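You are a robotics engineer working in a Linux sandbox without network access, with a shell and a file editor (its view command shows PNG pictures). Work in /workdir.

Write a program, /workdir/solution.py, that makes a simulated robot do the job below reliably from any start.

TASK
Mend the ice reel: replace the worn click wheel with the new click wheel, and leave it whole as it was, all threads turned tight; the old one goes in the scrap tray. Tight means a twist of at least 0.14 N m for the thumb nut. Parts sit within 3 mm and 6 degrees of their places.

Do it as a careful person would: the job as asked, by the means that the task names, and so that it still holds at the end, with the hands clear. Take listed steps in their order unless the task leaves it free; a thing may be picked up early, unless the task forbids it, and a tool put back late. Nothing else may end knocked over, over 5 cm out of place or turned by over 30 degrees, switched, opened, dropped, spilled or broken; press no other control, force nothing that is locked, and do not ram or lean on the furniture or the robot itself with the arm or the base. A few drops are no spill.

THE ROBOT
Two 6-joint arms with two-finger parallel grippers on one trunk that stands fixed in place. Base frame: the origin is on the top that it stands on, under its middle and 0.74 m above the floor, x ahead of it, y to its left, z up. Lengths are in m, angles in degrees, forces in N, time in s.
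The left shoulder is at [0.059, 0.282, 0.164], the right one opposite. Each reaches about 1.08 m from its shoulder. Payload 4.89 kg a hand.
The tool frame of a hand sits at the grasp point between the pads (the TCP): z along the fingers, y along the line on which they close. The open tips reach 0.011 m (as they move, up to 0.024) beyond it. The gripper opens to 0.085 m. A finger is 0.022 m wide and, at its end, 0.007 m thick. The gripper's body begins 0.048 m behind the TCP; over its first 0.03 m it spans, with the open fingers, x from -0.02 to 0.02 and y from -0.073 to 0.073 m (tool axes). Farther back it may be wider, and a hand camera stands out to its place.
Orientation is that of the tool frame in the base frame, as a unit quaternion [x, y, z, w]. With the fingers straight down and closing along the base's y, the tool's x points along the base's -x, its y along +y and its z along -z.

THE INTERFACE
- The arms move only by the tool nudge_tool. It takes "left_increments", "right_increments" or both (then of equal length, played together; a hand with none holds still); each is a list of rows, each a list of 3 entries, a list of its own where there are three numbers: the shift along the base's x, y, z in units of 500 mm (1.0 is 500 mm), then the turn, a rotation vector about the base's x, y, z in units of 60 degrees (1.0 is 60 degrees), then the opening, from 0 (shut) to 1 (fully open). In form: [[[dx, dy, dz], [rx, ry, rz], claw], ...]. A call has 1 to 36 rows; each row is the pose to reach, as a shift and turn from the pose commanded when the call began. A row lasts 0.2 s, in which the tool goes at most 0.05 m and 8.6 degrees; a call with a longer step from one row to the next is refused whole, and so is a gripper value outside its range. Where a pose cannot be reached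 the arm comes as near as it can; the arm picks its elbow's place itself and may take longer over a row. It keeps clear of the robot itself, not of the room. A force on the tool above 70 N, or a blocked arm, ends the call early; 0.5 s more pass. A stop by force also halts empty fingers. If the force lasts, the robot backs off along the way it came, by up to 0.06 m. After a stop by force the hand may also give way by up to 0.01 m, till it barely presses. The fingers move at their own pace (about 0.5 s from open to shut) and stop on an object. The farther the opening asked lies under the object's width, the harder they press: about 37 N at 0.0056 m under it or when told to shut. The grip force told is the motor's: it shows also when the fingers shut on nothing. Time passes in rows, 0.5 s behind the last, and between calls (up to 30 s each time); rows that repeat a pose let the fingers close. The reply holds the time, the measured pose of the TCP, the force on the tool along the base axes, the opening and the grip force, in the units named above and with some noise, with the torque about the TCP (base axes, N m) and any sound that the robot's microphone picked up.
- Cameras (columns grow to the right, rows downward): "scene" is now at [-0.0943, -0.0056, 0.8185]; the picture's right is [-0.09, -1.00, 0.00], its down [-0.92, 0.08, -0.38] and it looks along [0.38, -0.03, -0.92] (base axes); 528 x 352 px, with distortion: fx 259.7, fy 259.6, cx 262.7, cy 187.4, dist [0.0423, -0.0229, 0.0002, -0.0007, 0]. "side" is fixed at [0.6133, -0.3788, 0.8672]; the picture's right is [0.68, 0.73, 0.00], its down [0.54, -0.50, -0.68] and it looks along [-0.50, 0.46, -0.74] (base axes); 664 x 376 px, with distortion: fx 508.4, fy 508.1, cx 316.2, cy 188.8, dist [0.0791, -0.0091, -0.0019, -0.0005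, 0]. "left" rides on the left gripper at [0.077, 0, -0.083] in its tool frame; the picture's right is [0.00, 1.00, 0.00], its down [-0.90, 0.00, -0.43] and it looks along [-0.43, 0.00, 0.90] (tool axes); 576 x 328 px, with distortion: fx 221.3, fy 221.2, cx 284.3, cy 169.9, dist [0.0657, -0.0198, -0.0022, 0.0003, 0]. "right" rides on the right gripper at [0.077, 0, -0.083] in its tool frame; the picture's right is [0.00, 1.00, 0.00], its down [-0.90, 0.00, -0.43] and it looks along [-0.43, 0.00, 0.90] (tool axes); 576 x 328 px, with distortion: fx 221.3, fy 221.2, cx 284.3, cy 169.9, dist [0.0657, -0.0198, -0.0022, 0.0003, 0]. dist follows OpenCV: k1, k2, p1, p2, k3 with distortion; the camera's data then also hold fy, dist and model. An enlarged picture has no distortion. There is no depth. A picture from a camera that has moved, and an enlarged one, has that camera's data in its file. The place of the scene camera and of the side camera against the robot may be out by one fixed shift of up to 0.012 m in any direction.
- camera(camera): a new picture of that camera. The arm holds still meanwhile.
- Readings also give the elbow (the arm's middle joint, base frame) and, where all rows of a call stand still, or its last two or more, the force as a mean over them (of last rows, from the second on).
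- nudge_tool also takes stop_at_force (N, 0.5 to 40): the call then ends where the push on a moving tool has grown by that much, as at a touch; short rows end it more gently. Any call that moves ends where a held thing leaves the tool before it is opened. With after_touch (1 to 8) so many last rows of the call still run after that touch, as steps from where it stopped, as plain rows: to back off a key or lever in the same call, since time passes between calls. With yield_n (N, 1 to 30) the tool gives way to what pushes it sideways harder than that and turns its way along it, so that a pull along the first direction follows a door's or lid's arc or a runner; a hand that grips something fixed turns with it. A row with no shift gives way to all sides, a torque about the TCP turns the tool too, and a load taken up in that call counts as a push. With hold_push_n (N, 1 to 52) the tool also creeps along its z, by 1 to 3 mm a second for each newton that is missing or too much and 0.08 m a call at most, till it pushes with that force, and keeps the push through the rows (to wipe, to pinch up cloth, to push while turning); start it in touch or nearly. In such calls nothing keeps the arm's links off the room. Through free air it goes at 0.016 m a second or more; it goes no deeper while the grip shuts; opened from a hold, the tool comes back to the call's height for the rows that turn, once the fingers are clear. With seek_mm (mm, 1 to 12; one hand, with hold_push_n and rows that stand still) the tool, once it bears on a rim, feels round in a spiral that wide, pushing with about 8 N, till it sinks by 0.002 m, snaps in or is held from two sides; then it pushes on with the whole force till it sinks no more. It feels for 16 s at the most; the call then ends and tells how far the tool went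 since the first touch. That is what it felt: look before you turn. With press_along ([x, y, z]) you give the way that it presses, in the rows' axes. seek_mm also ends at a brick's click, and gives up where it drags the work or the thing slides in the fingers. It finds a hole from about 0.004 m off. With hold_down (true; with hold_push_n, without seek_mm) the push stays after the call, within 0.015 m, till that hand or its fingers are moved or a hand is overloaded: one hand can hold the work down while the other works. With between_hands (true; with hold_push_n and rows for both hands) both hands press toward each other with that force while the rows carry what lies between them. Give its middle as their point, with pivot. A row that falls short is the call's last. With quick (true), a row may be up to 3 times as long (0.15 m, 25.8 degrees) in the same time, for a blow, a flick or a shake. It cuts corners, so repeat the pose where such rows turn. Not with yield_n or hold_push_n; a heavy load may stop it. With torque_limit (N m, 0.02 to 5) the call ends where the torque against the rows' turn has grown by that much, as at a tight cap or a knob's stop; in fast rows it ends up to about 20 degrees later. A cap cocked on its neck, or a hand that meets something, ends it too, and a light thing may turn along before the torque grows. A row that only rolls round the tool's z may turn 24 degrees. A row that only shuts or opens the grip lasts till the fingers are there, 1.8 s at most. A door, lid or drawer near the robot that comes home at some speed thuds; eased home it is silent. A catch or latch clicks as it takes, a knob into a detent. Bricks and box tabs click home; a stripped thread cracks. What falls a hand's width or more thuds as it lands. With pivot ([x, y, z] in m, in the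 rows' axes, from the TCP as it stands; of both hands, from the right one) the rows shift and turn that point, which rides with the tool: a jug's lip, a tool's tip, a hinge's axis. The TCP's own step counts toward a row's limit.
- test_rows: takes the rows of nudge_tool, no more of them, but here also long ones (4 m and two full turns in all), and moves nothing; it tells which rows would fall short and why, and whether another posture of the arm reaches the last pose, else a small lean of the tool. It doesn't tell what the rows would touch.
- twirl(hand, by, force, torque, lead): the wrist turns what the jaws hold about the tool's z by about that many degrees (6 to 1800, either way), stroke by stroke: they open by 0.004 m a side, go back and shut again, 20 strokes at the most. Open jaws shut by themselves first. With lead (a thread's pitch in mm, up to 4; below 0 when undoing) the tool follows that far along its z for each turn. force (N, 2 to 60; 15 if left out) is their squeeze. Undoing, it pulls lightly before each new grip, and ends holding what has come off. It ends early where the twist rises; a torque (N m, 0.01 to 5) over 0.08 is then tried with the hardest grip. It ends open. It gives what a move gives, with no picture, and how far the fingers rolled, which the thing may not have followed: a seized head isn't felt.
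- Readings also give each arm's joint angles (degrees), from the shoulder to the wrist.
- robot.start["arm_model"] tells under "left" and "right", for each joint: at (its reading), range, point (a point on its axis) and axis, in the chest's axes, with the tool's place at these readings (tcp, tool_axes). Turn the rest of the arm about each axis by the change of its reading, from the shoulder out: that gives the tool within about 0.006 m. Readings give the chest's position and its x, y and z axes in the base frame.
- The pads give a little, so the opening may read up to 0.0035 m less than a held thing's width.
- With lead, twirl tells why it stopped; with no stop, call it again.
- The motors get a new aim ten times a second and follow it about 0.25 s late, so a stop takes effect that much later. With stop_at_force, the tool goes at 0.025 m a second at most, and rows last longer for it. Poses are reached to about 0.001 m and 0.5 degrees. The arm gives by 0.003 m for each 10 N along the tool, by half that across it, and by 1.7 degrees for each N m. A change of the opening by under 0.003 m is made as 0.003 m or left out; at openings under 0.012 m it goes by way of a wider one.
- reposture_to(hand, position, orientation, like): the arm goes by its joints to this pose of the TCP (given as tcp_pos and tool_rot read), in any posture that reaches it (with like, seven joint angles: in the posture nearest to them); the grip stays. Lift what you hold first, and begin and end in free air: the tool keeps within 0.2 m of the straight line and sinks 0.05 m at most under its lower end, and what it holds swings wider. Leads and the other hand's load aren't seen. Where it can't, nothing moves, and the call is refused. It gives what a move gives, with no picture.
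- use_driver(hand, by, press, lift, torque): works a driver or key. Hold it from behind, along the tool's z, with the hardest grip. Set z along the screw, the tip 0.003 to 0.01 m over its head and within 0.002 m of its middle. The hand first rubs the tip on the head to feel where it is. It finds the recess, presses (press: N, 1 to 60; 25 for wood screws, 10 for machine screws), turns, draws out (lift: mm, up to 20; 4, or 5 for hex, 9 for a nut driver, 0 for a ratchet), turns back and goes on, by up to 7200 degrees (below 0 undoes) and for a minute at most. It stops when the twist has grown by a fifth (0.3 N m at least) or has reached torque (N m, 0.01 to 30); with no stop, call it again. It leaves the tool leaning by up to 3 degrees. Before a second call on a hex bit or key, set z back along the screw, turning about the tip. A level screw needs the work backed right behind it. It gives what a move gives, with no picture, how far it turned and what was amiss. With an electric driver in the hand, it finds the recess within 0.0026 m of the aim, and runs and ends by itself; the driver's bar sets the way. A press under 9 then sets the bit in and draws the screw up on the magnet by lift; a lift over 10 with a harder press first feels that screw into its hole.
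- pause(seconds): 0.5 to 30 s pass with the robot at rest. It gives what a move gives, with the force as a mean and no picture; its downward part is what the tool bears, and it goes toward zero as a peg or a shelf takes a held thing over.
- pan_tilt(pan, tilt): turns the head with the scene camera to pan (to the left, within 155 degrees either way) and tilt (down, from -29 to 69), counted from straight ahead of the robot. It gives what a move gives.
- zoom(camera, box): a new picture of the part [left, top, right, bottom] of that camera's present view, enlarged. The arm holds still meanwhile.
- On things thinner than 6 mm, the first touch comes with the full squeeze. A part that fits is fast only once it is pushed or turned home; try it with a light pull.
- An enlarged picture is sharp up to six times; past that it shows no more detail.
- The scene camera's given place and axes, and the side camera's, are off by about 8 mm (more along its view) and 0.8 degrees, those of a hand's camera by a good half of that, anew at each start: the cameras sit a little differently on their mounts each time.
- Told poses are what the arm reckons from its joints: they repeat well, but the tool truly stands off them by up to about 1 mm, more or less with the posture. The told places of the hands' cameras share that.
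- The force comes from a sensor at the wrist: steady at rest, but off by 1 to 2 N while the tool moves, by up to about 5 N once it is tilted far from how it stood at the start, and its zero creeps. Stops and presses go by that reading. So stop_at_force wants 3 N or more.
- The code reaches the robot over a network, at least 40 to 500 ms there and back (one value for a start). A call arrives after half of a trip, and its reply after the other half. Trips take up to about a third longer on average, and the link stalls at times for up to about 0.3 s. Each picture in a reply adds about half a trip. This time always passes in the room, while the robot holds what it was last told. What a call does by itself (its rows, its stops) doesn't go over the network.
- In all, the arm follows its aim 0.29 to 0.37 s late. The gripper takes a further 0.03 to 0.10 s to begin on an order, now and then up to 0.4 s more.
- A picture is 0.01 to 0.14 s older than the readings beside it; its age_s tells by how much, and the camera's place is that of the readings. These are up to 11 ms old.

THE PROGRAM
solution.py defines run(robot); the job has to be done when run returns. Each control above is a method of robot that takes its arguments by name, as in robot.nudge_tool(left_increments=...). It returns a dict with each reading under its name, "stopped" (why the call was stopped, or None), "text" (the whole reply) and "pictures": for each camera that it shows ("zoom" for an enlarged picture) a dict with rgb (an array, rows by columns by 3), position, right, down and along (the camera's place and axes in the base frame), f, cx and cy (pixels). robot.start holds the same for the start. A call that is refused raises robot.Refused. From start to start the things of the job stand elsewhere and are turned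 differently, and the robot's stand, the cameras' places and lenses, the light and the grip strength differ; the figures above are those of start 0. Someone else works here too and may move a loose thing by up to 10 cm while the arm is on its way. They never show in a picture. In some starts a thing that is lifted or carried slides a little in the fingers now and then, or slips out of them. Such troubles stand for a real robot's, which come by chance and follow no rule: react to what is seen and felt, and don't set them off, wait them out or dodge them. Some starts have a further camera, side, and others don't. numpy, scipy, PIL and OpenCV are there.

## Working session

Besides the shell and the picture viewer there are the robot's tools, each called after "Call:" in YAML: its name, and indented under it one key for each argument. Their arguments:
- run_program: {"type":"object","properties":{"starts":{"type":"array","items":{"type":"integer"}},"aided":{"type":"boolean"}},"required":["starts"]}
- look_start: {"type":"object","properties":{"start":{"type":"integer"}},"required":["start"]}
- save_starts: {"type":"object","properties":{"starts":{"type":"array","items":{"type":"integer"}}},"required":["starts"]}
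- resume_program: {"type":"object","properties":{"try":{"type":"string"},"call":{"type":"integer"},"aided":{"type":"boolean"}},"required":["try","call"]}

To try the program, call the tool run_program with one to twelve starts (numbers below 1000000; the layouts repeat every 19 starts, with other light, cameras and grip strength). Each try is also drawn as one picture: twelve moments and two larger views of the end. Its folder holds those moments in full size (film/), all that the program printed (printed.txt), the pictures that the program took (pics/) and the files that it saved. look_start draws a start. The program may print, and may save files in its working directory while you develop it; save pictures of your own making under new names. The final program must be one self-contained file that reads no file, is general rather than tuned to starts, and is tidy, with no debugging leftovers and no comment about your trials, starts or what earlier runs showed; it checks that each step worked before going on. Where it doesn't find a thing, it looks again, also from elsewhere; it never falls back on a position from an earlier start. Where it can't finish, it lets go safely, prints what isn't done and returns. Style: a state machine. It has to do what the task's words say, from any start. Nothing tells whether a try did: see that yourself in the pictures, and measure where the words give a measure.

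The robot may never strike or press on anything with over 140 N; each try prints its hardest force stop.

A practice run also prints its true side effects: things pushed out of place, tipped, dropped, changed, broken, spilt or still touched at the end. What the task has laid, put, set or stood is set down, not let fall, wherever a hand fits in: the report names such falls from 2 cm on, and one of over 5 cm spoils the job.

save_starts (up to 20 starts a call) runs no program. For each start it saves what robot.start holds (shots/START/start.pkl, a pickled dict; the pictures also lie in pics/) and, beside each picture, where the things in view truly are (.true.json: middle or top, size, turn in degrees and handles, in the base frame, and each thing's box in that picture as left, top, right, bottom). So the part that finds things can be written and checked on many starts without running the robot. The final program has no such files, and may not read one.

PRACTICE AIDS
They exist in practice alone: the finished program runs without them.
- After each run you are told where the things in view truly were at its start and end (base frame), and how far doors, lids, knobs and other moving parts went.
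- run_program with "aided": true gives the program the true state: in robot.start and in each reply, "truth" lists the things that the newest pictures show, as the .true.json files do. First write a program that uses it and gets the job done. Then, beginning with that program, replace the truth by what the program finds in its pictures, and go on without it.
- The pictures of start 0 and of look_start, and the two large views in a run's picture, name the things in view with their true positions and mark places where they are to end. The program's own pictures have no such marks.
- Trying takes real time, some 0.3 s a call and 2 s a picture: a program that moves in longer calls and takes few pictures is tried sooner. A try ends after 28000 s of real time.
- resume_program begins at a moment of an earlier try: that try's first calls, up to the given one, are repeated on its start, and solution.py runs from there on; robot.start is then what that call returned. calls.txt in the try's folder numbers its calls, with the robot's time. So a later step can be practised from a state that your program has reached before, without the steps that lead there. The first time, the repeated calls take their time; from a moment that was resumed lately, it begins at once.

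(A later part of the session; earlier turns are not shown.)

```bash
cd /workdir && cat src/a_model.py src/c_arm.py
```

```text
"""Mend the ice reel.

The thumb nut, the drag collar and the spool come off the spindle and are set aside, the worn
click wheel goes into the scrap tray, and the stack is rebuilt on the new click wheel. One arm
works at a time and the other is swung out of its way. All places come from the hand cameras.

Lengths are in m and angles in degrees. A hand's pose is (x, y, z, yaw, lean): at yaw 0 and lean 0
the fingers point down and close along y, and lean tips the hand about that closing line.
"""
import enum
import itertools
from dataclasses import dataclass

import cv2
import numpy as np
from scipy.optimize import least_squares
from scipy.spatial.transform import Rotation

# ------------------------------------------------------------------------------------------------
# The things of the job
# ------------------------------------------------------------------------------------------------

SPINDLE_TOP = 0.094
THREAD_START = 0.0923                       # height of the nut's foot where it takes the thread
THREAD_PITCH_MM = 1.0
TIGHT = 0.14                                # N m
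TOOTH_PITCH = 20.0
TOOTH = ((-3.5, 0.0163), (3.5, 0.0163), (6.4, 0.019), (13.6, 0.019), (16.5, 0.0163))  # gap, tooth
GAP_AT_PAWL = -3.0                          # from the rod's heading to a gap between the teeth
KNOB_ORBIT = 0.022
TRAY_HALF, TRAY_WALL, TRAY_FLOOR, TRAY_RIM = np.array([0.060, 0.0475]), 0.0055, 0.004, 0.024
LEAFLET_HALF_WIDTH, LEAFLET_HALF_DEPTH = 0.21, 0.0965
LEAFLET_RIDGE, LEAFLET_HEIGHT = 0.053, 0.265


class Place(enum.Enum):
    SPINDLE = enum.auto()
    TABLE = enum.auto()
    HAND = enum.auto()
    TRAY = enum.auto()
    UNKNOWN = enum.auto()


@dataclass(eq=False)
class Part:
    """A round part with a bore, and what is known of its whereabouts."""
    name: str
    tone: str
    radius: float
    height: float
    seat: float                             # height of its foot on the spindle
    rims: tuple                             # its circular edges: (radius, depth under the top)
    toothed: bool = False
    place: Place = Place.UNKNOWN
    foot: np.ndarray = None                 # middle of its underside, as last known
    spin: float = 0.0                       # its heading; the spool's is that of its crank knob
    home_spin: float = 0.0                  # ... before the job began
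    fell: bool = False                      # it slipped out, and has not been taken up since


def make_parts():
    bore = ((0.0043, 0),)
    return (
        Part("thumb nut", "black", 0.0137, 0.016, 0.085,
             ((0.0136, 0.0013), (0.0112, 0), (0.0051, 0), (0.0043, 0.001))),
        Part("drag collar", "blue", 0.014, 0.011, 0.074,
             ((0.014, 0.0008), (0.0133, 0), (0.0051, 0), (0.0043, 0.0008))),
        Part("spool", "red", 0.029, 0.022, 0.052, ((0.029, 0), (0.0052, 0))),
        Part("worn click wheel", "yellow", 0.019, 0.010, 0.042, bore, True),
        Part("new click wheel", "white", 0.019, 0.010, 0.042, bore, True),
    )


KNOB = Part("crank knob", "black", 0.0043, 0.012, 0.022, ((0.0043, 0.0005), (0.0043, 0.012)))


class Trouble(Exception):
    """A step did not work, and may be tried again."""


# ------------------------------------------------------------------------------------------------
# Geometry
# ------------------------------------------------------------------------------------------------

UP = np.array([0.0, 0.0, 1.0])
FINGERS_DOWN = Rotation.from_quat([0, 1, 0, 0])


def wrap(angle, period=360.0):
    return (angle + period / 2) % period - period / 2


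def heading(angle):
    """Level unit vector(s) at that angle from the x axis."""
    a = np.radians(angle)
    return np.stack([np.cos(a), np.sin(a), np.zeros_like(a)], axis=-1)


def bearing(vector):
    return np.degrees(np.arctan2(vector[1], vector[0]))


def attitude(pose):
    return Rotation.from_euler("yz", [pose[4], pose[3]], degrees=True) * FINGERS_DOWN


def at_height(pose, z):
    return np.array([pose[0], pose[1], z, *pose[3:]])


def shifted(pose, shift):
    return pose + [*shift, 0, 0]


def grid(*axes):
    return np.stack(np.meshgrid(*axes, indexing="ij"), axis=-1).reshape(-1, len(axes))


def spread(half, count):
    return np.linspace(-half, half, count)


def ring(radius, z, count):
    return radius * heading(np.arange(count) * 360.0 / count) + z * UP


def drum(foot, radius, height):
    """Points round the lower and the upper edge of an upright cylinder."""
    return foot + np.vstack([ring(radius, z, 20) for z in (0.0, height)])


def outline(half, z, count):
    """Points round a level rectangle."""
    t = spread(1.0, count)
    sides = np.vstack([grid(t, [-1, 1]), grid([-1, 1], t[1:-1])])
    return np.column_stack([sides * half, np.full(len(sides), z)])


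def placed(points, poses):
    """Points of a thing at each of its poses (x, y, yaw): an array [pose, point, xyz]."""
    poses = np.atleast_2d(poses)
    ahead, left = heading(poses[:, 2])[:, None], heading(poses[:, 2] + 90)[:, None]
    origin = (poses * [1, 1, 0])[:, None]
    return origin + points[:, :1] * ahead + points[:, 1:2] * left + points[:, 2:] * UP


def local(points, pose):
    """Points in the frame of a thing that stands at (x, y, yaw)."""
    axes = np.array([heading(pose[2]), heading(pose[2] + 90), UP])
    return (points - [pose[0], pose[1], 0]) @ axes.T


def box_distance(points, low, high):
    out = np.maximum(np.subtract(low, points), np.subtract(points, high))
    return np.linalg.norm(np.maximum(out, 0), axis=-1) + np.minimum(out.max(axis=-1), 0)


def post_distance(points, centre, radius, top):
    """Distance from an upright cylinder that stands on the table."""
    side = np.linalg.norm(points[:, :2] - centre[:2], axis=-1) - radius
    out = np.column_stack([side, points[:, 2] - top])
    return np.linalg.norm(np.maximum(out, 0), axis=-1) + np.minimum(out.max(axis=-1), 0)


def tip_reach(opening):
    """How far the finger tips stand beyond the TCP."""
    return float(np.interp(opening, [0.014, 0.028, 0.038, 0.058, 0.070, 0.085],
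                           [0.0241, 0.0236, 0.0228, 0.0193, 0.0161, 0.011]))


def finger_blocks(opening):
    """Points on the pad, link and knuckle of each finger, in the tool frame."""
    tip, pad = tip_reach(opening), opening / 2
    knuckle = max(pad + 0.031, 0.062)
    for side in (-1, 1):
        yield grid(spread(0.011, 5), side * np.array([pad, pad + 0.0075]),
                   tip - np.linspace(0, 0.038, 4))
        yield grid(spread(0.014, 3), [side * (pad + 0.008), side * (pad + 0.022)],
                   tip - np.linspace(0.024, 0.056, 4))
        yield grid(spread(0.02, 3), side * np.linspace(0.02, knuckle, 4), [-0.048, -0.063, -0.078])


def hand_spheres(opening):
    """The gripper with its camera as spheres (x, y, z, radius) in the tool frame."""
    fingers = np.vstack(list(finger_blocks(opening)))
    body = [(0, 0, -0.060, 0.024), (0, 0, -0.10, 0.046), (0, 0, -0.14, 0.046),
            (0.052, 0, -0.108, 0.018), (0.083, 0, -0.093, 0.029),
            (-0.045, 0, -0.078, 0.024), (-0.045, 0, -0.105, 0.024)]
    return np.vstack([np.column_stack([fingers, np.zeros(len(fingers))]), body])


# ------------------------------------------------------------------------------------------------
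# The arms
# ------------------------------------------------------------------------------------------------

FULL_OPENING = 0.085
ROW_SHIFT, ROW_TURN, ROW_TIME = 0.5, 60.0, 0.2      # units of a row, and its duration
UPPER_ARM, FOREARM, WRIST_OFFSET, WRIST_ASIDE, HAND_LENGTH = 0.425, 0.392, 0.1, 0.134, 0.242
YAW_RANGE = 160.0                                   # about the direction in which the arm points
FELL_SHORT = "the arm fell short"
CAMERA_PLACE = np.array([0.077, 0.0, -0.083])
CAMERA_AXES = np.array([[0, 1, 0], [-0.9025, 0, -0.4307], [-0.4307, 0, 0.9025]])


def chain(start, end, radius, count):
    return np.column_stack([np.linspace(start, end, count), np.full(count, radius)])


def sphere_gap(some, others):
    apart = np.linalg.norm(some[:, None, :3] - others[:, :3], axis=-1)
    return (apart - some[:, None, 3] - others[:, 3]).min()


class Arm:
    """One arm with its gripper and its hand camera."""

    def __init__(self, robot, readings, side):
        self.robot, self.readings, self.side = robot, readings, side
        self.handed = 1 if side == "right" else -1
        self.shoulder = np.add(readings["chest position"], readings["arm_model"][side]["point"][0])
        self.lens = robot.start["pictures"][side]
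        self.mount = np.zeros(6)            # how the camera really sits on the hand
        self.axis = None                    # where this arm finds the spindle
        self.opening = FULL_OPENING
        self.pose = self.aim = None         # the pose last asked for, and its rotation
        self.take_stock()

    # Readings

    def read(self, name):
        return np.array(self.readings[f"{self.side}_{name}"], float)

    @property
    def tcp(self):
        return self.read("tcp_pos")

    @property
    def width(self):
        return float(self.read("grip_width"))

    @property
    def rotation(self):
        return Rotation.from_quat(self.read("tool_rot"))

    def call(self, control, **arguments):
        reply = getattr(self.robot, control)(**arguments)
        self.readings.update(reply)
        return reply

    def astray(self, distance, angle):
        return (np.linalg.norm(self.tcp - self.pose[:3]) > distance
                or (self.rotation * self.aim.inv()).magnitude() > np.radians(angle))

    def take_stock(self):
        """Takes the measured pose as the one asked for, after a call that ended on its own."""
        yaw, lean, _ = (self.rotation * FINGERS_DOWN.inv()).as_euler("ZYX", degrees=True)
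        joints = self.read("joint angles")
        by_joints = self.handed * (joints[0] - joints[6])
        self.pose = np.array([*self.tcp, by_joints + wrap(yaw - by_joints), lean])
        self.aim = self.rotation

    # Kinematics

    def azimuth(self, point):
        """The direction in which the arm points with its wrist over that point."""
        out = point[:2] - self.shoulder[:2]
        aside = min(WRIST_ASIDE / np.linalg.norm(out), 1.0)
        return bearing(out) - self.handed * np.degrees(np.arcsin(aside))

    def posed(self, point, yaw, lean=0.0):
        """The pose at that point, with the yaw counted so that the wrist is nearest its middle."""
        azimuth = self.azimuth(point)
        return np.array([*point, azimuth + wrap(yaw - azimuth), lean])

    def swung(self, azimuth, reach, z):
        """The pose with the arm pointing that way, and the wrist in its middle."""
        out = reach * heading(azimuth) + self.handed * WRIST_ASIDE * heading(azimuth + 90)
        return np.array([*(self.shoulder + out)[:2], z, azimuth, 0.0])

    def links(self, pose):
        """Spheres of the arm's near links, forearm and wrist at a pose; None if out of reach."""
        along = attitude(pose).apply(UP)
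        wrist = pose[:3] - HAND_LENGTH * along
        azimuth = self.azimuth(wrist)
        ahead, left = heading(azimuth), heading(azimuth + 90)
        roll_axis = np.cross(along, left)
        knee = wrist - WRIST_OFFSET * roll_axis / np.linalg.norm(roll_axis)
        reach, rise = (knee - self.shoulder) @ ahead, knee[2] - self.shoulder[2]
        span = np.hypot(reach, rise)
        if (reach < 0.02 or not 0.135 < span < UPPER_ARM + FOREARM - 0.012
                or abs(pose[3] - azimuth) > YAW_RANGE + 5):
            return None
        lift = np.arctan2(rise, reach) + np.arccos(
            (UPPER_ARM ** 2 + span ** 2 - FOREARM ** 2) / (2 * UPPER_ARM * span))
        elbow = self.shoulder + UPPER_ARM * (np.cos(lift) * ahead + np.sin(lift) * UP)
        aside = self.handed * WRIST_ASIDE * left
        near = np.vstack([chain(self.shoulder * [1, 1, 0], self.shoulder, 0.068, 4),
                          chain(self.shoulder, self.shoulder + 1.2 * aside, 0.068, 4),
                          chain(self.shoulder + aside, elbow + aside, 0.058, 9),
                          chain(elbow, elbow + 1.2 * aside, 0.064, 4)])
        far = np.vstack([chain(knee - 1.1 * aside, knee, 0.046, 4), chain(knee, wrist, 0.046, 3),
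                         chain(wrist - 0.02 * along, wrist + 0.09 * along, 0.044, 4)])
        return near, chain(elbow, knee - aside, 0.046, 9), far

    # Moving

    def steps(self, waypoints, stride, turn):
        """Poses from the present one through the waypoints, no farther apart than asked."""
        poses, last = [], self.pose
        for pose in waypoints:
            change = pose - last
            count = max(np.linalg.norm(change[:3]) / stride, np.linalg.norm(change[3:]) / turn)
            count = max(int(np.ceil(count - 1e-9)), 1)
            poses += [last + change * (k + 1) / count for k in range(count)]
            last = pose
        return poses

    def rows(self, poses):
        rows, last = [], np.zeros(3)
        for pose in poses:
            turn = (attitude(pose) * self.aim.inv()).as_rotvec(degrees=True)
            other_way = turn * (1 - 360 / max(np.linalg.norm(turn), 1e-9))
            last = min(turn, other_way, key=lambda t: np.linalg.norm(t - last))
            rows.append([((pose[:3] - self.pose[:3]) / ROW_SHIFT).tolist(),
                         (last / ROW_TURN).tolist(), self.opening / FULL_OPENING])
        return {f"{self.side}_increments": rows}

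    def can_follow(self, waypoints):
        reply = self.robot.test_rows(**self.rows(self.steps(waypoints, 0.15, 45.0)))
        return "would fall short" not in reply["text"]

    def play(self, poses, **options):
        """Plays poses as rows. Gives why that ended early, or None."""
        while poses:
            batch, poses = poses[:20], poses[20:]
            start = self.pose
            reply = self.call("nudge_tool", **self.rows(batch), **options)
            self.pose, self.aim = batch[-1], attitude(batch[-1])
            upright = np.allclose(np.delete(np.array(batch) - start, 2, axis=1), 0)
            if reply["stopped"] or self.astray(0.006, 4.0):
                if upright and np.linalg.norm((self.tcp - self.pose[:3])[:2]) < 0.001:
                    self.pose = at_height(self.pose, self.tcp[2])
                else:
                    self.take_stock()
                return reply["stopped"] or FELL_SHORT
        return None

    def move(self, *waypoints, speed=0.2):
        """Moves through free air."""
        poses = self.steps(waypoints, speed * ROW_TIME, 8.0)
        stopped = self.play(poses + poses[-1:])
        if stopped:
            raise Trouble(f"a move ended early ({stopped})")
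        if self.astray(0.0013, 0.8):
            self.take_stock()

    def feel(self, z, speed, force=5.0):
        """Moves straight up or down to a height; tells whether a touch ended that."""
        poses = self.steps([at_height(self.pose, z)], speed * ROW_TIME, 8.0)
        return self.play(poses, stop_at_force=force) not in (None, FELL_SHORT)

    def land(self, z, beyond, speed):
        """Feels down to where a touch is expected, slowly at the end; tells whether one came."""
        return self.feel(z + 0.004, speed, force=7.0) or self.feel(z - beyond, 0.005)

    def rise(self, z, speed=0.1):
        self.move(at_height(self.pose, max(self.pose[2], z)), speed=speed)

    def swing(self, inward, reach, z):
        """Rises, and swings round at that reach until it points so far toward the other arm."""
        self.take_stock()
        if self.pose[2] < z - 0.06:         # as far as the arm reaches
            self.play(self.steps([at_height(self.pose, z - 0.06)], 0.04, 8.0))
        azimuths = np.linspace(self.azimuth(self.pose), self.handed * inward, 12)
        self.move(*[self.swung(azimuth, reach, z) for azimuth in azimuths], speed=0.24)

    def wriggle(self, force, reach_mm):
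        """Pushes down, feels round for the way in, and backs off till it is out of touch."""
        self.play([self.pose] * 2, hold_push_n=force, seek_mm=reach_mm)
        self.take_stock()
        self.feel(self.pose[2] + 0.002, 0.01, force=15.0)

    def settle(self):
        """Takes out what is left between the pose asked for and the measured one."""
        wanted = self.pose
        for _ in range(4):
            miss = wanted[:3] - self.tcp
            if np.linalg.norm(miss[:2]) < 0.00035:
                return
            self.pose = wanted - np.append(0.7 * miss, [0, 0])
            self.move(wanted)

    def set_opening(self, opening):
        """Opens or shuts the fingers, and gives the width at which they end."""
        self.opening = min(opening, FULL_OPENING)
        self.play([self.pose] * 5)
        return self.width

    def twirl(self, **arguments):
        reply = self.call("twirl", hand=self.side, **arguments)
        self.take_stock()
        gripping = self.read("finger_force") > 5
        self.opening = 0.0 if gripping else self.width
        return reply

    # Seeing

    def from_tool(self, points):
        return self.tcp + self.rotation.apply(points)

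    def to_tool(self, points):
        return self.rotation.inv().apply(points - self.tcp)

    def look(self, point=None, half=0.0):
        """The hand camera's whole view, or that of so many metres round a point, enlarged."""
        right, down, along = self.rotation.apply(CAMERA_AXES)
        place = dict(position=self.from_tool(CAMERA_PLACE), right=right, down=down, along=along)
        if point is None:
            picture = self.robot.camera(camera=self.side)["pictures"][self.side]
        else:
            whole = View(self.lens | place, self.mount)
            size = np.array(self.lens["rgb"].shape[1::-1])
            span = min(max(half * whole.scale(point), 28), size[1] // 2) * size / size[1]
            middle = np.clip(whole.pixels(point), span, size - span)
            box = [int(round(v)) for v in (*(middle - span), *(middle + span))]
            picture = self.robot.zoom(camera=self.side, box=box)["pictures"]["zoom"]
        picture = picture | place
        view = View(picture, self.mount)
        for block in finger_blocks(self.width):
            view.hide(self.from_tool(block))
        return view


# ------------------------------------------------------------------------------------------------
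# What stands on the table
# ------------------------------------------------------------------------------------------------

class Room:
    """The things that an arm has to keep clear of. All count as solid down to the table."""

    def __init__(self, parts):
        self.parts = parts
        self.rod = self.leaflet = self.tray = None      # each (x, y, yaw) once found
        self.bumps = []                                 # places where something unseen was met

    def blank_distance(self, points):
        return box_distance(local(points, self.rod), (0.0, -0.004, 0), (0.220, 0.004, 0.038))

    def distance(self, points, but=None, under_blank=False):
        """How far each point lies from the nearest thing, leaving out one part."""
        def step(centre, radius, top):
            """Like a post, but the fingers are meant to pass close over its top."""
            gap = post_distance(points, centre, radius, top)
            return np.where(points[:, 2] < top, gap, np.maximum(gap, 0.02))

        gaps = [box_distance(points, (-0.10, -0.05, 0), (0.085, 0.05, 0.135)),      # camera post
                box_distance(points, (-0.12, -0.025, 0), (0.025, 0.025, 0.9))]
        gaps += [post_distance(points, bump, 0.03, 0.035) for bump in self.bumps]
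        if self.rod is not None:
            p = local(points, self.rod)
            gaps += [box_distance(p, (-0.156, -0.033, 0), (0.081, 0.033, 0.013)),   # board
                     box_distance(p, (-0.176, -0.015, 0), (-0.035, 0.015, 0.042)),  # handle
                     box_distance(p, (0.0, -0.015, 0), (0.055, 0.015, 0.036)),      # reel seat
                     box_distance(p, (0.019, -0.002, 0), (0.031, 0.002, 0.05)),     # pawl
                     post_distance(points, self.rod, 0.004, SPINDLE_TOP),
                     step(self.rod, 0.032, 0.042)]                                  # reel back
            if not under_blank:
                gaps.append(self.blank_distance(points))
        if self.leaflet is not None:
            p = local(points, self.leaflet)
            normal = np.array([-LEAFLET_HEIGHT, 0, LEAFLET_HALF_DEPTH + LEAFLET_RIDGE])
            face = (p + [LEAFLET_HALF_DEPTH, 0, 0]) @ normal / np.linalg.norm(normal)
            corner = np.array([LEAFLET_HALF_DEPTH, LEAFLET_HALF_WIDTH, LEAFLET_HEIGHT])
            gaps.append(np.maximum(face, box_distance(p, -corner, corner)) - 0.006)
        if self.tray is not None:
            p = local(points, self.tray)
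            hollow = (TRAY_HALF - TRAY_WALL - np.abs(p[:, :2])).min(axis=1)
            block = box_distance(p, (*-TRAY_HALF, 0), (*TRAY_HALF, TRAY_RIM))
            gaps.append(np.maximum(block, hollow) - 0.002)
        for part in self.parts:
            if part is but or part.place in (Place.HAND, Place.UNKNOWN):
                continue
            top = part.foot[2] + part.height
            if part.place is Place.SPINDLE:
                gaps.append(step(part.foot, part.radius, top))
            else:
                gaps.append(post_distance(points, part.foot, part.radius, top))
            if part.name == "spool":
                knob = part.foot + KNOB_ORBIT * heading(part.spin)
                gaps.append(post_distance(points, knob, KNOB.radius + 0.002, top + KNOB.height))
        return np.min(gaps, axis=0)

    def in_tray(self, point):
        return self.tray is not None and np.all(np.abs(local(point, self.tray)[:2]) < TRAY_HALF)
```

```bash
cd /workdir && cat src/b_vision.py src/d_job.py
```

```text
# ------------------------------------------------------------------------------------------------
# Seeing
# ------------------------------------------------------------------------------------------------

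TABLE_X, TABLE_Y = (-0.06, 0.66), (-0.64, 0.45)     # where things are looked for

TONES = {                                   # of the logarithms of red, green and blue
    "red": lambda r, g, b: r - g,
    "yellow": lambda r, g, b: np.minimum(r, g) - b,
    "green": lambda r, g, b: g - np.maximum(r, b),
    "blue": lambda r, g, b: b - r,
    "white": lambda r, g, b: np.minimum(np.minimum(r, g), b),
    "black": lambda r, g, b: -np.maximum(np.maximum(r, g), b),
}
HUES = {"red": 0.45, "yellow": 0.29, "blue": 0.29}  # the least tone that counts as that hue


def pick(image, pixels):
    """The image's values at pixels [row, column, xy]; NaN outside the picture."""
    at = np.clip(pixels, -1e4, 1e4).astype(np.float32)
    return cv2.remap(image, at, None, cv2.INTER_LINEAR, borderValue=(np.nan,) * 4)


class View:
    """A picture with its camera, corrected by how that camera sits on its mount."""

    def __init__(self, picture, mount=np.zeros(6)):
        self.picture = picture
        told = np.array([picture["right"], picture["down"], picture["along"]], float)
        told = Rotation.from_matrix(told).as_matrix()
        self.position = np.asarray(picture["position"], float) + mount[:3] @ told
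        self.axes = Rotation.from_rotvec(mount[3:]).as_matrix() @ told
        self.hidden = np.zeros(picture["rgb"].shape[:2], np.uint8)

    def pixels(self, points):
        p = (np.asarray(points) - self.position) @ self.axes.T
        depth = np.maximum(p[..., 2], 1e-3)
        x, y = p[..., 0] / depth, p[..., 1] / depth
        if self.picture.get("dist") is not None:
            k1, k2, p1, p2, k3 = self.picture["dist"]
            r2 = np.minimum(x * x + y * y, 2.5)
            gain = 1 + r2 * (k1 + r2 * (k2 + r2 * k3))
            x, y = (x * gain + 2 * p1 * x * y + p2 * (r2 + 2 * x * x),
                    y * gain + 2 * p2 * x * y + p1 * (r2 + 2 * y * y))
        f = self.picture["f"]
        return np.stack([self.picture["cx"] + f * x,
                         self.picture["cy"] + self.picture.get("fy", f) * y], axis=-1)

    def scale(self, point):
        """Pixels for each metre at that point."""
        return self.picture["f"] / ((point - self.position) @ self.axes[2])

    def hide(self, points):
        """Leaves out of all searches what the hull of these points covers."""
        corners = np.clip(self.pixels(points), -5000, 5000).astype(np.int32)
        cv2.fillConvexPoly(self.hidden, cv2.convexHull(corners), 1)

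    def sample(self, image, points):
        return pick(image, self.pixels(points))

    def logs(self, blur):
        smooth = cv2.GaussianBlur(self.picture["rgb"].astype(np.float32), (0, 0), blur)
        return np.log(smooth + 15)

    def tone(self, name):
        image = TONES[name](*cv2.split(self.logs(0.8)))
        if name not in ("white", "black"):
            image = np.maximum(image, min(np.median(image), 0.2))
        image[self.hidden > 0] = np.nan
        return image

    def edges(self, blur):
        """Edge directions as (cos, sin) of twice the angle, of length 1 on any clear edge."""
        logs = self.logs(blur)
        gx, gy = cv2.Sobel(logs, -1, 1, 0), cv2.Sobel(logs, -1, 0, 1)
        xx, yy, xy = (gx * gx).sum(axis=2), (gy * gy).sum(axis=2), (gx * gy).sum(axis=2)
        size = 2 * int(1.5 * blur + 1) + 1
        peak = cv2.dilate(xx + yy, np.ones((size, size), np.uint8))
        floor = 3 * np.median(xx + yy) + (0.15 / blur) ** 2
        return np.dstack([xx - yy, 2 * xy]) / (peak + floor)[..., None].astype(np.float32)


def closed(view, image, width):
    """The image without the dips that are narrower than so much on the table."""
    size = int(width * view.picture["f"] / view.position[2]) | 1
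    seen = np.nan_to_num(image, nan=np.nanmedian(image))
    return cv2.morphologyEx(seen, cv2.MORPH_CLOSE, np.ones((size, size), np.uint8)) + 0 * image


def contrast(view, image, inside, outside, poses):
    """For each pose, how far the tone at most inside points exceeds that at most outside ones."""
    def quantile(points, chunk, share):
        values = np.sort(view.sample(image, placed(points, chunk)), axis=1)
        seen = np.isfinite(values).sum(axis=1)
        picked = values[np.arange(len(chunk)), (share * np.maximum(seen - 1, 0)).astype(int)]
        return np.where(seen > 0.55 * len(points), picked, np.nan)

    def rate(chunk):
        return sum(quantile(inside, chunk, share) - quantile(outside, chunk, 1 - share)
                   for share in (0.15, 0.3, 0.5)) / 3

    chunks = np.array_split(poses, len(poses) // 4000 + 1)
    return np.nan_to_num(np.concatenate([rate(chunk) for chunk in chunks]), nan=-9.0)


def mean_contrast(view, image, inside, outside, poses):
    """Like contrast, but smooth in the pose, for homing in."""
    def mean(points):
        values = view.sample(image, placed(points, poses))
        return np.nansum(values, axis=1) / np.maximum(np.isfinite(values).sum(axis=1), 1)
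    return mean(inside) - mean(outside)


def home_in(rate, pose, steps, rounds=4):
    """Climbs to the best rated pose nearby, on ever finer grids."""
    steps = np.array(steps, float)
    for _ in range(rounds):
        poses = pose + grid(*[spread(3 * s, 7) if s else [0.0] for s in steps])
        pose, steps = poses[np.argmax(rate(poses))], steps / 2
    return pose


def area(x_range, y_range, step, yaws=(0.0,)):
    return grid(np.arange(*x_range, step), np.arange(*y_range, step), yaws)


def peaks(poses, rating, floor, apart, count):
    """The best rated poses above a floor, no two of them closer than so far."""
    rating, found = rating.copy(), []
    while len(found) < count and rating.max() > floor:
        found.append(poses[np.argmax(rating)])
        rating[np.linalg.norm(poses[:, :2] - found[-1][:2], axis=1) < apart] = -np.inf
    return found


def spot_discs(view, part, foot_z, poses, count):
    """The likeliest places of a part's foot among the poses, going by its colour."""
    top = foot_z + part.height
    inside = np.vstack([ring(share * part.radius, top, 12) for share in (0.55, 0.8)])
    outside = ring(part.radius + 0.004, top, 24)
    rating = contrast(view, view.tone(part.tone), inside, outside, poses)
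    best = peaks(poses, rating, 0.08, 1.5 * part.radius, count)
    return [at_height(pose, foot_z) for pose in best]


def has_tone(view, part, foot):
    """Whether the top of a part whose foot is there shows its hue, or none if it has none."""
    face = ring(0.7 * part.radius, part.height, 24) + foot
    shown = {hue: np.nanmedian(view.sample(view.tone(hue), face[None])) > least
             for hue, least in HUES.items()}
    return shown.get(part.tone, not any(shown.values()))


def edge_marks(part):
    """Short strokes along a part's edges, from the middle of its top: [stroke, end, xyz]."""
    lines = []
    for radius, depth in part.rims:
        lines.append(ring(radius, -depth, 60 if radius > 0.01 else 24))
    if part.toothed:
        corners = np.array([radius * heading(start + angle)
                            for start in np.arange(0, 360, TOOTH_PITCH) for angle, radius in TOOTH])
        lines.append(np.delete(corners, np.s_[len(TOOTH) - 1::len(TOOTH)], axis=0))
    marks = []
    for line in lines:
        along = np.roll(line, -1, axis=0) - line
        middle = line + along / 2
        marks.append(np.stack([middle - along / 20, middle + along / 20], axis=1))
    return np.vstack(marks)


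def slides(*shifts):
    return [[*shift, 0, 0, 0] for shift in shifts]


def turns(*rotations):
    return [[0, 0, 0, *rotation] for rotation in rotations]


def level(reach):
    """The freedom to lie anywhere so far round a place, at one height."""
    return slides((reach, 0, 0), (0, reach, 0))


@dataclass
class Fit:
    """Where a picture shows a part."""
    view: View
    foot: np.ndarray
    axis: np.ndarray
    spin: float                             # heading of a gap between the teeth
    match: float

    @property
    def tilt(self):
        return np.degrees(np.arccos(min(self.axis[2], 1.0)))


def fit_part(view, part, foot, freedoms):
    """Lays a part's edges on those of a picture, starting upright with its foot there.

    Each freedom is the largest shift and turn (a rotation vector) to try, either way.
    """
    freedoms = np.array(freedoms + (turns(TOOTH_PITCH / 2 * UP) if part.toothed else []), float)
    marks, count = edge_marks(part), len(freedoms)

    def shape(params):
        change = params @ freedoms
        return (foot + part.height * UP + change[:, :3],
                Rotation.from_rotvec(change[:, 3:], degrees=True).as_matrix())

    def strokes(params):
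        tops, rotations = shape(params)
        points = tops[:, None] + marks.reshape(-1, 3) @ rotations.transpose(0, 2, 1)
        ends = view.pixels(points).reshape(len(params), -1, 2, 2)
        along = ends[:, :, 1] - ends[:, :, 0]
        return ends.mean(axis=2), along / np.linalg.norm(along, axis=2, keepdims=True)

    def match(edges, params):
        at, along = strokes(params)
        seen = np.nan_to_num(pick(edges, at))
        x, y = along[..., 0], along[..., 1]
        agreement = seen[..., 0] * (y * y - x * x) - seen[..., 1] * 2 * x * y
        return np.maximum(agreement, -0.1).mean(axis=1)

    at, along = strokes(np.vstack([np.zeros(count), 0.01 * np.eye(count)]))
    shift = (at[1:] - at[0]) / 0.01
    across = shift[..., 0] * along[0, :, 1] - shift[..., 1] * along[0, :, 0]
    metric = across @ across.T / len(marks)         # squared pixels that the edges move
    reaches, step = np.sqrt(np.diag(metric)), 1.5
    while np.prod(2 * np.round(reaches / step) + 1) > 8000:
        step *= 1.15
    coarse = grid(*[spread(1.0 if n else 0.0, 2 * int(n) + 1) for n in np.round(reaches / step)])
    blurred, sharp = view.edges(max(1.2, 0.8 * step)), view.edges(1.2)
    rating = np.concatenate([match(blurred, c) for c in np.array_split(coarse, 8) if len(c)])

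    values, vectors = np.linalg.eigh(metric + 4 * step ** 2 * np.eye(count))
    pattern = grid(*[[0, -1, 1]] * count) / np.sqrt(values) @ vectors.T
    best, best_match = None, -1.0
    for params in [np.zeros(count), *coarse[np.argsort(-rating)[:6]]]:
        stride = step / 2
        while stride > 0.1:
            tried = np.clip(params + stride * pattern, -1.2, 1.2)
            matches = match(blurred if stride > 1.5 else sharp, tried)
            if matches.max() < matches[0] + 1e-4:
                stride /= 2
            params = tried[np.argmax(matches)]
        if matches.max() > best_match:
            best, best_match = params, float(matches.max())
    (top,), (rotation,) = shape(best[None])
    return Fit(view, top - part.height * rotation[:, 2], rotation[:, 2], bearing(rotation[:, 0]),
               best_match)


def find_rod(view):
    """The spindle's place and the heading of the rod's tip (x, y, yaw), or None.

    It goes by the red spool, the tan board under it and the thin red blank.
    """
    red, tan = view.tone("red"), view.tone("yellow")
    flange = np.vstack([ring(radius, 0.074, 16) for radius in (0.019, 0.025)])
    round_flange = ring(0.035, 0.074, 16)
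    lengths = np.r_[np.linspace(-0.148, -0.05, 8), 0.06, 0.073]
    board = grid(lengths, [-0.027, -0.02, 0.02, 0.027], [0.013])
    round_board = np.vstack([grid(lengths, [-0.05, -0.04, 0.04, 0.05], [0.006]),
                             grid([0.09, 0.1], [-0.024, -0.014, 0.014, 0.024], [0.006])])
    blank = grid(np.linspace(0.09, 0.20, 24), [0.0], [0.03])
    round_blank = grid(np.linspace(0.09, 0.20, 12), [-0.008, 0.008], [0.03])

    def rate(poses):
        return (mean_contrast(view, red, flange, round_flange, poses)
                + mean_contrast(view, tan, board, round_board, poses)
                + mean_contrast(view, red, blank, round_blank, poses))

    places = area(TABLE_X, TABLE_Y, 0.006)
    spools = peaks(places, mean_contrast(view, red, flange, round_flange, places), 0.1, 0.03, 8)
    if not spools:
        return None
    poses = np.vstack([grid([x], [y], np.arange(-180, 180, 3.0)) for x, y, _ in spools])
    rating = contrast(view, tan, board, round_board, poses)
    pose = home_in(rate, poses[np.argmax(rating + rate(poses))], (0.002, 0.002, 1.0))
    whole = np.isfinite(view.sample(tan, placed(board, pose))).mean() > 0.85
    return pose if whole and contrast(view, tan, board, round_board, pose[None])[0] > 0.1 else None


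def leaflet_face(across, up):
    """Points of the leaflet's face, by their shares of its half width and of its height."""
    shares = grid(across, up)
    depth = -LEAFLET_HALF_DEPTH + shares[:, 1] * (LEAFLET_HALF_DEPTH + LEAFLET_RIDGE)
    return np.column_stack([depth, shares[:, 0] * LEAFLET_HALF_WIDTH,
                            shares[:, 1] * LEAFLET_HEIGHT])


def find_leaflet(view):
    """The pose (x, y, yaw) of the standing leaflet, by the edges of its white face; or None."""
    def border(margin):
        """The foot edge and the two side edges, 14 points each."""
        side, up = 1 + margin / LEAFLET_HALF_WIDTH, np.linspace(0.15, 0.7, 14) ** 2
        return np.vstack([leaflet_face(spread(0.94, 14), [-margin / LEAFLET_HEIGHT]),
                          leaflet_face([-side, side], up)])

    def evidence(image, margin, poses):
        """For each pose and edge, the share of it along which the brightness steps down."""
        inside, outside = (view.sample(image, placed(border(m), poses)) for m in (-margin, margin))
        steps = np.nan_to_num(np.tanh((inside - outside) / 0.25))
        return steps.reshape(len(poses), 3, -1).mean(axis=2)

    def rate(poses):
        return sum(evidence(white, margin, poses) for margin in (0.002, 0.005)) @ [2, 1, 1]

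    white = view.tone("white")
    blank = closed(view, white, 0.04)
    poses = area((0.36, 0.78), (-0.4, 0.4), 0.012, np.arange(-45, 46, 3))
    rating = np.vstack([evidence(blank, 0.012, c) for c in np.array_split(poses, 20)]) @ [2, 1, 1]
    rough = peaks(poses, rating, -np.inf, 0.015, 6)
    homed = [home_in(rate, pose, (0.003, 0.003, 1.0)) for pose in rough]
    pose = max(homed, key=lambda pose: rate(pose[None])[0])
    foot, *sides = evidence(white, 0.005, pose[None])[0]
    face = view.sample(blank, placed(leaflet_face(spread(0.9, 9), [0.05, 0.15, 0.25]), pose))
    bright = np.mean(face > np.nanmedian(white) + 0.15)
    return pose if foot > 0.5 and sum(sides) > 0.5 and bright > 0.6 else None


def find_tray(view):
    """The pose (x, y, yaw) of the green scrap tray, or None."""
    image = closed(view, view.tone("green"), 0.05)
    inside = np.vstack([outline(TRAY_HALF - gap, TRAY_RIM, 5) for gap in (0.007, 0.022)])
    outside = outline(TRAY_HALF + 0.012, TRAY_RIM, 7)
    poses = area(TABLE_X, TABLE_Y, 0.01, np.arange(0, 180, 15))
    rough = peaks(poses, contrast(view, image, inside, outside, poses), 0.06, 0.015, 6)
    rim = np.vstack([outline(TRAY_HALF - gap, TRAY_RIM, 11) for gap in (0.002, 0.005)])
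    around = np.vstack([outline(TRAY_HALF + gap, TRAY_RIM, 11) for gap in (0.002, 0.006)])

    def rate(poses):
        seen = np.isfinite(view.sample(image, placed(rim, poses))).mean(axis=1)
        return seen * mean_contrast(view, image, rim, around, poses)

    homed = [home_in(rate, pose, (0.004, 0.004, 4)) for pose in rough]
    return max(homed, key=lambda pose: rate(pose[None])[0], default=None)


def knob_heading(view, foot):
    """The heading of the crank knob on a spool whose foot is there, or None."""
    def mean(tone, z):
        points = ring(0.8 * KNOB.radius, z, 12) + [KNOB_ORBIT, 0, foot[2] + KNOB.seat]
        values = view.sample(view.tone(tone), placed(points, poses))
        return np.nan_to_num(values, nan=np.nanmedian(values)).mean(axis=1)

    poses = grid([foot[0]], [foot[1]], np.arange(-180, 180, 1.0))
    rating = mean("black", 0.0005) + mean("black", KNOB.height) - mean("red", 0.0005)
    if not rating.max() > np.median(rating) + 0.8:
        return None
    rough = poses[np.argmax(rating), 2]
    fit = fit_part(view, KNOB, foot + KNOB_ORBIT * heading(rough) + KNOB.seat * UP,
                   slides(0.004 * heading(rough + 90), 0.0004 * heading(rough)))
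    return bearing(fit.foot - foot)


def solve_mount(sightings, guess):
    """How a camera sits on its mount, from sightings (picture, place seen) of one fixed point.

    Gives the mount, the point (whose height is known) and the misfit that is left.
    """
    def seen_from(view, point):
        return view.axes @ (point - view.position)

    def misfits(unknown):
        point = np.array([*unknown[6:], guess[2]])
        rows = []
        for picture, seen in sightings:
            miss = seen_from(View(picture, unknown[:6]), point) - seen
            sight = seen / np.linalg.norm(seen)
            rows.append(miss - 0.75 * (miss @ sight) * sight)
        return np.concatenate(rows)

    prior = np.array([0.005] * 3 + [0.008] * 3)
    fit = least_squares(lambda u: np.concatenate([misfits(u) / 0.00015, u[:6] / prior]),
                        np.array([0.0] * 6 + [*guess[:2]]), loss="soft_l1", x_scale=0.001)
    return fit.x[:6], np.array([*fit.x[6:], guess[2]]), float(np.median(np.abs(misfits(fit.x))))



# ------------------------------------------------------------------------------------------------
# Planning
# ------------------------------------------------------------------------------------------------

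HIGH = 0.40                 # height of the TCP over everything on the table
TRAVEL = 0.15               # ... and over all but the leaflet
HOVER = 0.06                # from where a part is sighted, over its grip
PARKED_AZIMUTH = 160.0      # outward, of the arm that does not work
PARKED_REACH = 0.45
TIP_GAP = 0.0015            # between the finger tips and what a part stands on
NUT_TIP_GAP = 0.0035        # ... so that they pass over the crank knob while the nut turns


def opening_for(part):
    return 2 * part.radius + 0.011


def usual_hold(part):
    """A part's foot in the tool frame, when it was taken as planned."""
    gap = NUT_TIP_GAP if part.name == "thumb nut" else TIP_GAP
    return (tip_reach(2 * part.radius) + gap) * UP


def holding_at(arm, held, foot, yaw, lean=0.0):
    """The pose that puts the foot of a part, held so, at that place."""
    return arm.posed(foot - attitude([0, 0, 0, yaw, lean]).apply(held), yaw, lean)


class Planner:
    """Finds poses and ways that keep clear of the room. A ranking is (merit, pose), best first."""

    def __init__(self, arms, room):
        self.arms, self.room = arms, room

    def clearance(self, arm, pose, opening, part=None, held=None):
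        """The least gap that the arm leaves at a pose; below 0 it can't be there.

        The part is the one to be taken, or with held the one that is carried.
        """
        links = arm.links(pose)
        if links is None:
            return -1.0
        near, forearm, wrist = links
        hand = hand_spheres(opening)
        if held is not None:
            load = drum(held, part.radius, -part.height)
            hand = np.vstack([hand, np.column_stack([load, np.zeros(len(load))])])
        hand[:, :3] = pose[:3] + attitude(pose).apply(hand[:, :3])
        moving = np.vstack([hand, wrist, forearm])
        margin = np.where(moving[:, 3] > 0, moving[:, 3] + 0.006, 0)
        other = next(a for a in self.arms if a is not arm)
        parked = other.swung(-other.handed * PARKED_AZIMUTH, PARKED_REACH, HIGH)
        return min((self.room.distance(moving[:, :3], part) - margin).min(),
                   sphere_gap(np.vstack([hand, wrist]), near) - 0.008,
                   sphere_gap(moving, other.links(parked)[0]) - 0.008)

    def rank(self, arm, poses, opening, part, held=None):
        """The ranking of those poses that can be reached from above."""
        ranking = []
        for pose in poses:
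            gap = self.clearance(arm, pose, opening, part, held)
            if gap > 0 and self.clearance(arm, at_height(pose, max(TRAVEL, pose[2] + HOVER)),
                                          opening, part) > 0:
                twist = abs(pose[3] - arm.azimuth(pose))
                ranking.append((min(gap, 0.018) - 0.0009 * abs(pose[4]) - 1e-5 * twist, pose))
        return sorted(ranking, key=lambda entry: -entry[0])

    def grips(self, arm, part, foot, leans=(0,), first_yaw=0.0):
        """The ranking of poses in which the fingers stand round a part whose foot is there."""
        poses = []
        for yaw, lean in grid(first_yaw + np.arange(0, 360, 15), leans):
            along = attitude([0, 0, 0, yaw, lean]).apply(UP)
            reach = tip_reach(2 * part.radius)
            gap = usual_hold(part)[2] - reach + 0.011 * abs(np.sin(np.radians(lean)))
            tips = foot + gap * UP + 0.004 * (UP + along)
            poses.append(arm.posed(tips - reach * along, yaw, lean))
        ranking = self.rank(arm, poses, opening_for(part), part)
        return [(merit, pose) for merit, pose in ranking[:30]
                if self.way_out(arm, pose, part, foot) is not None]

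    def level_ways(self, arm, pose, opening, part, foot, longest):
        """Yields ever longer level shifts that a part and the hand on it can make together."""
        rim = foot + ring(part.radius, 0.003, 36)
        tightest = min(self.room.distance(rim, part, under_blank=True).min(), 0.002) - 0.0005
        ways = heading(self.room.rod[2] + np.arange(0, 360, 30))
        for length in np.arange(0.005, longest, 0.005):
            ways = [way for way in ways
                    if self.room.distance(rim + length * way, part, True).min() > tightest
                    and self.clearance(arm, shifted(pose, length * way), opening, part) > 0]
            yield from (length * way for way in ways)

    def way_out(self, arm, pose, part, foot):
        """The least level shift that brings a part gripped so from under the blank, or None."""
        rim = foot + ring(part.radius, 0.0, 36)
        if foot[2] > TRAY_RIM or self.room.blank_distance(rim).min() > 0.003:
            return np.zeros(3)
        shifts = self.level_ways(arm, pose, 2 * part.radius, part, foot, 0.18)
        return next((s for s in shifts if self.room.blank_distance(rim + s).min() > 0.005), None)

    def drag(self, arm, part):
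        """A pose of the shut fingers on a cornered part, and a shift into the open; or None."""
        def room_at(foot):
            return self.room.distance(foot + ring(part.radius + 0.02, 0.003, 24), part).min()

        spots = part.foot + ring(0.75 * part.radius, part.height + tip_reach(0.0), 8)
        spots = np.vstack([spots.mean(axis=0), spots])
        for spot in spots:
            poses = [arm.posed(spot, yaw) for yaw in range(0, 360, 30)]
            for _, pose in self.rank(arm, poses, 0.0, part)[:2]:
                shift = max(self.level_ways(arm, pose, 0.0, part, part.foot, 0.06),
                            key=lambda shift: room_at(part.foot + shift), default=None)
                if shift is not None and room_at(part.foot + shift) > room_at(part.foot) + 0.005:
                    return pose, shift
        return None

    def tray_poses(self, arm, part, held):
        """The ranking of poses that put a part down on the tray's floor."""
        tray = self.room.tray
        spots = placed(grid(spread(0.03, 9), spread(0.018, 5), [TRAY_FLOOR]), tray)[0]
        poses = []
        for spot in peaks(spots, self.room.distance(spots, part), part.radius, 0.012, 4):
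            for turn, lean in grid(np.arange(0, 360, 22.5), [0, 10, 18, 26, -10, -18, -26]):
                foot = spot + part.radius * abs(np.sin(np.radians(lean))) * UP
                poses.append(holding_at(arm, held, foot, tray[2] + turn, lean))
        return self.rank(arm, poses, opening_for(part), part, held)

    def free_poses(self, arm, part, held, lean):
        """The ranking of poses that put a part down on a free spot of the table near the reel."""
        spots = area((0.2, 0.5), (-0.3, 0.3), 0.015)
        free = np.min([self.room.distance(spots + z * UP, part) for z in (0.005, 0.03)], axis=0)
        for other in self.arms:
            free = np.minimum(free, np.linalg.norm((spots - other.shoulder)[:, :2], axis=1) - 0.28)
        merit = (np.minimum(free - part.radius, 0.055)
                 - 0.08 * np.linalg.norm((spots - self.room.rod)[:, :2], axis=1))
        merit[[self.room.in_tray(spot) for spot in spots]] = -1.0
        ranking = []
        for spot in peaks(spots, merit, -0.03, 0.04, 40):
            poses = [holding_at(arm, held, spot, yaw, lean) for yaw in range(0, 360, 30)]
            bonus = 0.5 * merit[(spots == spot).all(axis=1)][0]
            ranking += [(m + bonus, pose)
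                        for m, pose in self.rank(arm, poses, opening_for(part), part, held)[:3]]
            if len(ranking) >= 18:
                break
        return sorted(ranking, key=lambda entry: -entry[0])

    def route(self, arm, pose, then=()):
        """Waypoints up, across and down to a pose, from which the arm can go on; or None."""
        for z, detour in itertools.product((TRAVEL, 0.22, 0.33, HIGH), (False, True)):
            across = [at_height(end, max(end[2], z)) for end in (arm.pose, pose)]
            if detour:
                across.insert(1, arm.posed(np.array([0.3, 0.0, z]), (arm.pose[3] + pose[3]) / 2))
            path = [a + (b - a) * t for a, b in zip(across, across[1:])
                    for t in np.linspace(0, 1, 16)]
            if (all(self.clearance(arm, p, arm.width) > 0 for p in path[1:])
                    and arm.can_follow([*across, pose, *then])):
                return [*across, pose]
        return None
```

```bash
cd /workdir && sed -n 325,350p src/e_job.py; cat dev/t15.py; cat dev/t16.py; cat build.sh; ls dev runs | head -150
```

```text
            if calibrated and room.tray is None:
                room.tray = find_tray(view)
            if calibrated and self.new.foot is None:
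                self.scan(self.new, view)
            if rod is None or room.leaflet is None:
                continue
            if not calibrated:
                room.rod = rod
                for part in (self.nut, self.collar, self.spool, self.worn):
                    part.foot, part.place = at_height(rod, part.seat), Place.SPINDLE
                return State.NEXT_STEP
            if room.tray is not None and self.new.foot is not None:
                room.rod[2] = rod[2]
                return State.NEXT_STEP
        self.tries += TRIES // 3
        raise Trouble("not all of the reel, its leaflet, the new wheel and the tray were found")

    def calibrate(self):
        """Sights the spool from all sides, for a camera's mount, the spindle and the knob."""
        self.employ(next(arm for arm in self.arms if arm.axis is None))
        arm, spool = self.arm, self.spool
        sightings = []
        for turn, aside, z in ROUND_THE_SPOOL:
            yaw = arm.azimuth(spool.foot) + turn
            pose = arm.posed(at_height(spool.foot + aside * heading(yaw + 90), z), yaw)
            if self.planner.clearance(arm, pose, FULL_OPENING) <= 0:
exec(open('/workdir/dev/ds.py').read())
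import multiprocessing as mp, itertools
def cover(v,foot):
    v.hide(drum(foot+0.022*UP,0.015,0.027)); return v
def one(run):
    S=shots(run); out=[]
    for side in ('right','left'):
        k=[]
        for s in [s for s in S if s.state=='calibrate' and s.side==side]:
            r=[c for c in s.calls if c['fn']=='fit_part'][0]['r']
            if r[3]>0.25: k.append(knob_heading(cover(s.view(),r[0]),r[0]))
        kn=np.array([x for x in k if x is not None])
        out.append((run,side,round(min(kn,key=lambda x:abs(wrap(kn-x)).sum()),1),[None if x is None else round(x) for x in k]))
    return out
runs=[d.split('/')[-1] for d in sorted(glob.glob('/workdir/runs/01[5789]_*'))]
with mp.Pool(2) as p: R=[x for o in p.map(one,runs) for x in o]
a=np.array([r[2] for r in R]); print(len(a),a.mean(),a.std(),a.min(),a.max())
for r in R[:6]: print(r)
print('bad singles',len([x for r in R for x in r[3] if x is not None and abs(x+90)>4]),'none',sum(x is None for r in R for x in r[3]),'of',sum(len(r[3]) for r in R))
exec(open('/workdir/dev/ds.py').read())
import multiprocessing as mp, itertools
def rough(view, foot):
    def mean(tone, z):
        points = ring(0.8 * KNOB.radius, z, 12) + [KNOB_ORBIT, 0, foot[2] + KNOB.seat]
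        values = view.sample(view.tone(tone), placed(points, poses))
        return np.nan_to_num(values, nan=np.nanmedian(values)).mean(axis=1)
    poses = grid([foot[0]], [foot[1]], np.arange(-180, 180, 1.0))
    rating = mean("black", 0.0005) + mean("black", KNOB.height) - mean("red", 0.0005)
    return poses[np.argmax(rating), 2], rating.max()-np.median(rating)
def one(run):
    S=shots(run); out=[]; sp=PARTS['spool']
    for s in S:
        t=s.true('spool'); c=s.true('drag collar'); n=s.true('thumb nut')
        if not(s.zoom and t and s.state in('fit','grasp') and abs(t[0][2]-0.069)<0.002 and s.width>0.033 and np.linalg.norm((s.tcp-t[0])[:2])<0.01): continue
        v=s.view(); foot=at_height(t[0],0.052); on=bool(c and abs(c[0][2]-0.079)<0.002)
        f=fit_part(v,sp,foot,slides(0.003*UP)+level(0.001))
        r,q=rough(v,f.foot); k=knob_heading(v,f.foot)
        top=v.pixels(foot+0.034*UP+KNOB_ORBIT*heading(t[1]))
        out.append((run,s.n,on,round(wrap(r-t[1]),1),None if k is None else round(wrap(k-t[1]),1),round(q,2),round(f.match,2),top.round(),round(wrap(t[1]-bearing(v.position-foot)))))
    return out
runs=[d.split('/')[-1] for d in sorted(glob.glob('/workdir/runs/01[5789]_*'))]
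with mp.Pool(2) as p: R=[x for o in p.map(one,runs) for x in o]
for on in (False,True):
    for i in (3,4):
        c=np.array([x[i] for x in R if x[i] is not None and x[2]==on]); print(on,i,len(c),c.mean().round(2),c.std().round(2),np.sort(np.abs(c))[-6:])
for r in R:
    if r[4] is None or abs(r[4])>3: print(r)
#!/bin/sh
cd /workdir
cat src/a_model.py src/b_vision.py src/c_arm.py src/d_job.py src/e_job.py > solution.py
[ "$1" = dev ] && cat dev/hook.py >> solution.py
[ -n "$2" ] && cat "$2" >> solution.py
python3 -m py_compile solution.py && wc -l solution.py
dev:
audit.py
base.py
chaos.py
chaos2.py
ds.py
e1.py
e2.py
e3.py
e4.py
e5.py
e6.py
e7.py
e8.py
geo1.py
geo2.py
hook.py
layouts.json
mont.py
off.py
ov.sh
pp.py
sub.py
t1.py
t10.py
t11.py
t12.py
t13.py
t14.py
t15.py
t16.py
t2.py
t3.py
t4.py
t5.py
t6.py
t7.py
t8.py
t9.py
tg.py
unused.py
vt.py

runs:
002_start0
003_start0
004_start0
005_start0
006_start0
007_start0
008_start0
009_start9
010_start2
011_start0
011_start1
011_start11
011_start5
011_start7
011_start9
012_start1
012_start10
012_start3
012_start4
012_start6
012_start8
013_start1
014_start10
014_start12
014_start13
014_start14
014_start15
014_start16
014_start17
014_start18
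014_start3
014_start4
014_start6
014_start8
015_start1140
015_start1141
015_start1142
015_start1143
015_start1144
015_start1145
015_start1147
015_start1149
015_start1151
015_start1154
015_start1156
015_start1157
016_start1143
016_start1160
016_start1161
016_start1163
016_start1165
016_start1167
016_start1169
016_start1171
016_start1173
016_start1175
017_start1143
017_start1180
017_start1181
017_start1182
017_start1183
017_start1184
017_start1185
017_start1186
017_start1187
017_start1188
017_start1189
017_start1190
018_start2000
018_start2001
018_start2002
018_start2003
018_start2004
018_start2005
018_start2006
018_start2007
018_start2008
018_start2009
018_start2010
018_start2011
019_start2012
019_start2013
019_start2015
019_start2016
019_start2018
019_start2020
```

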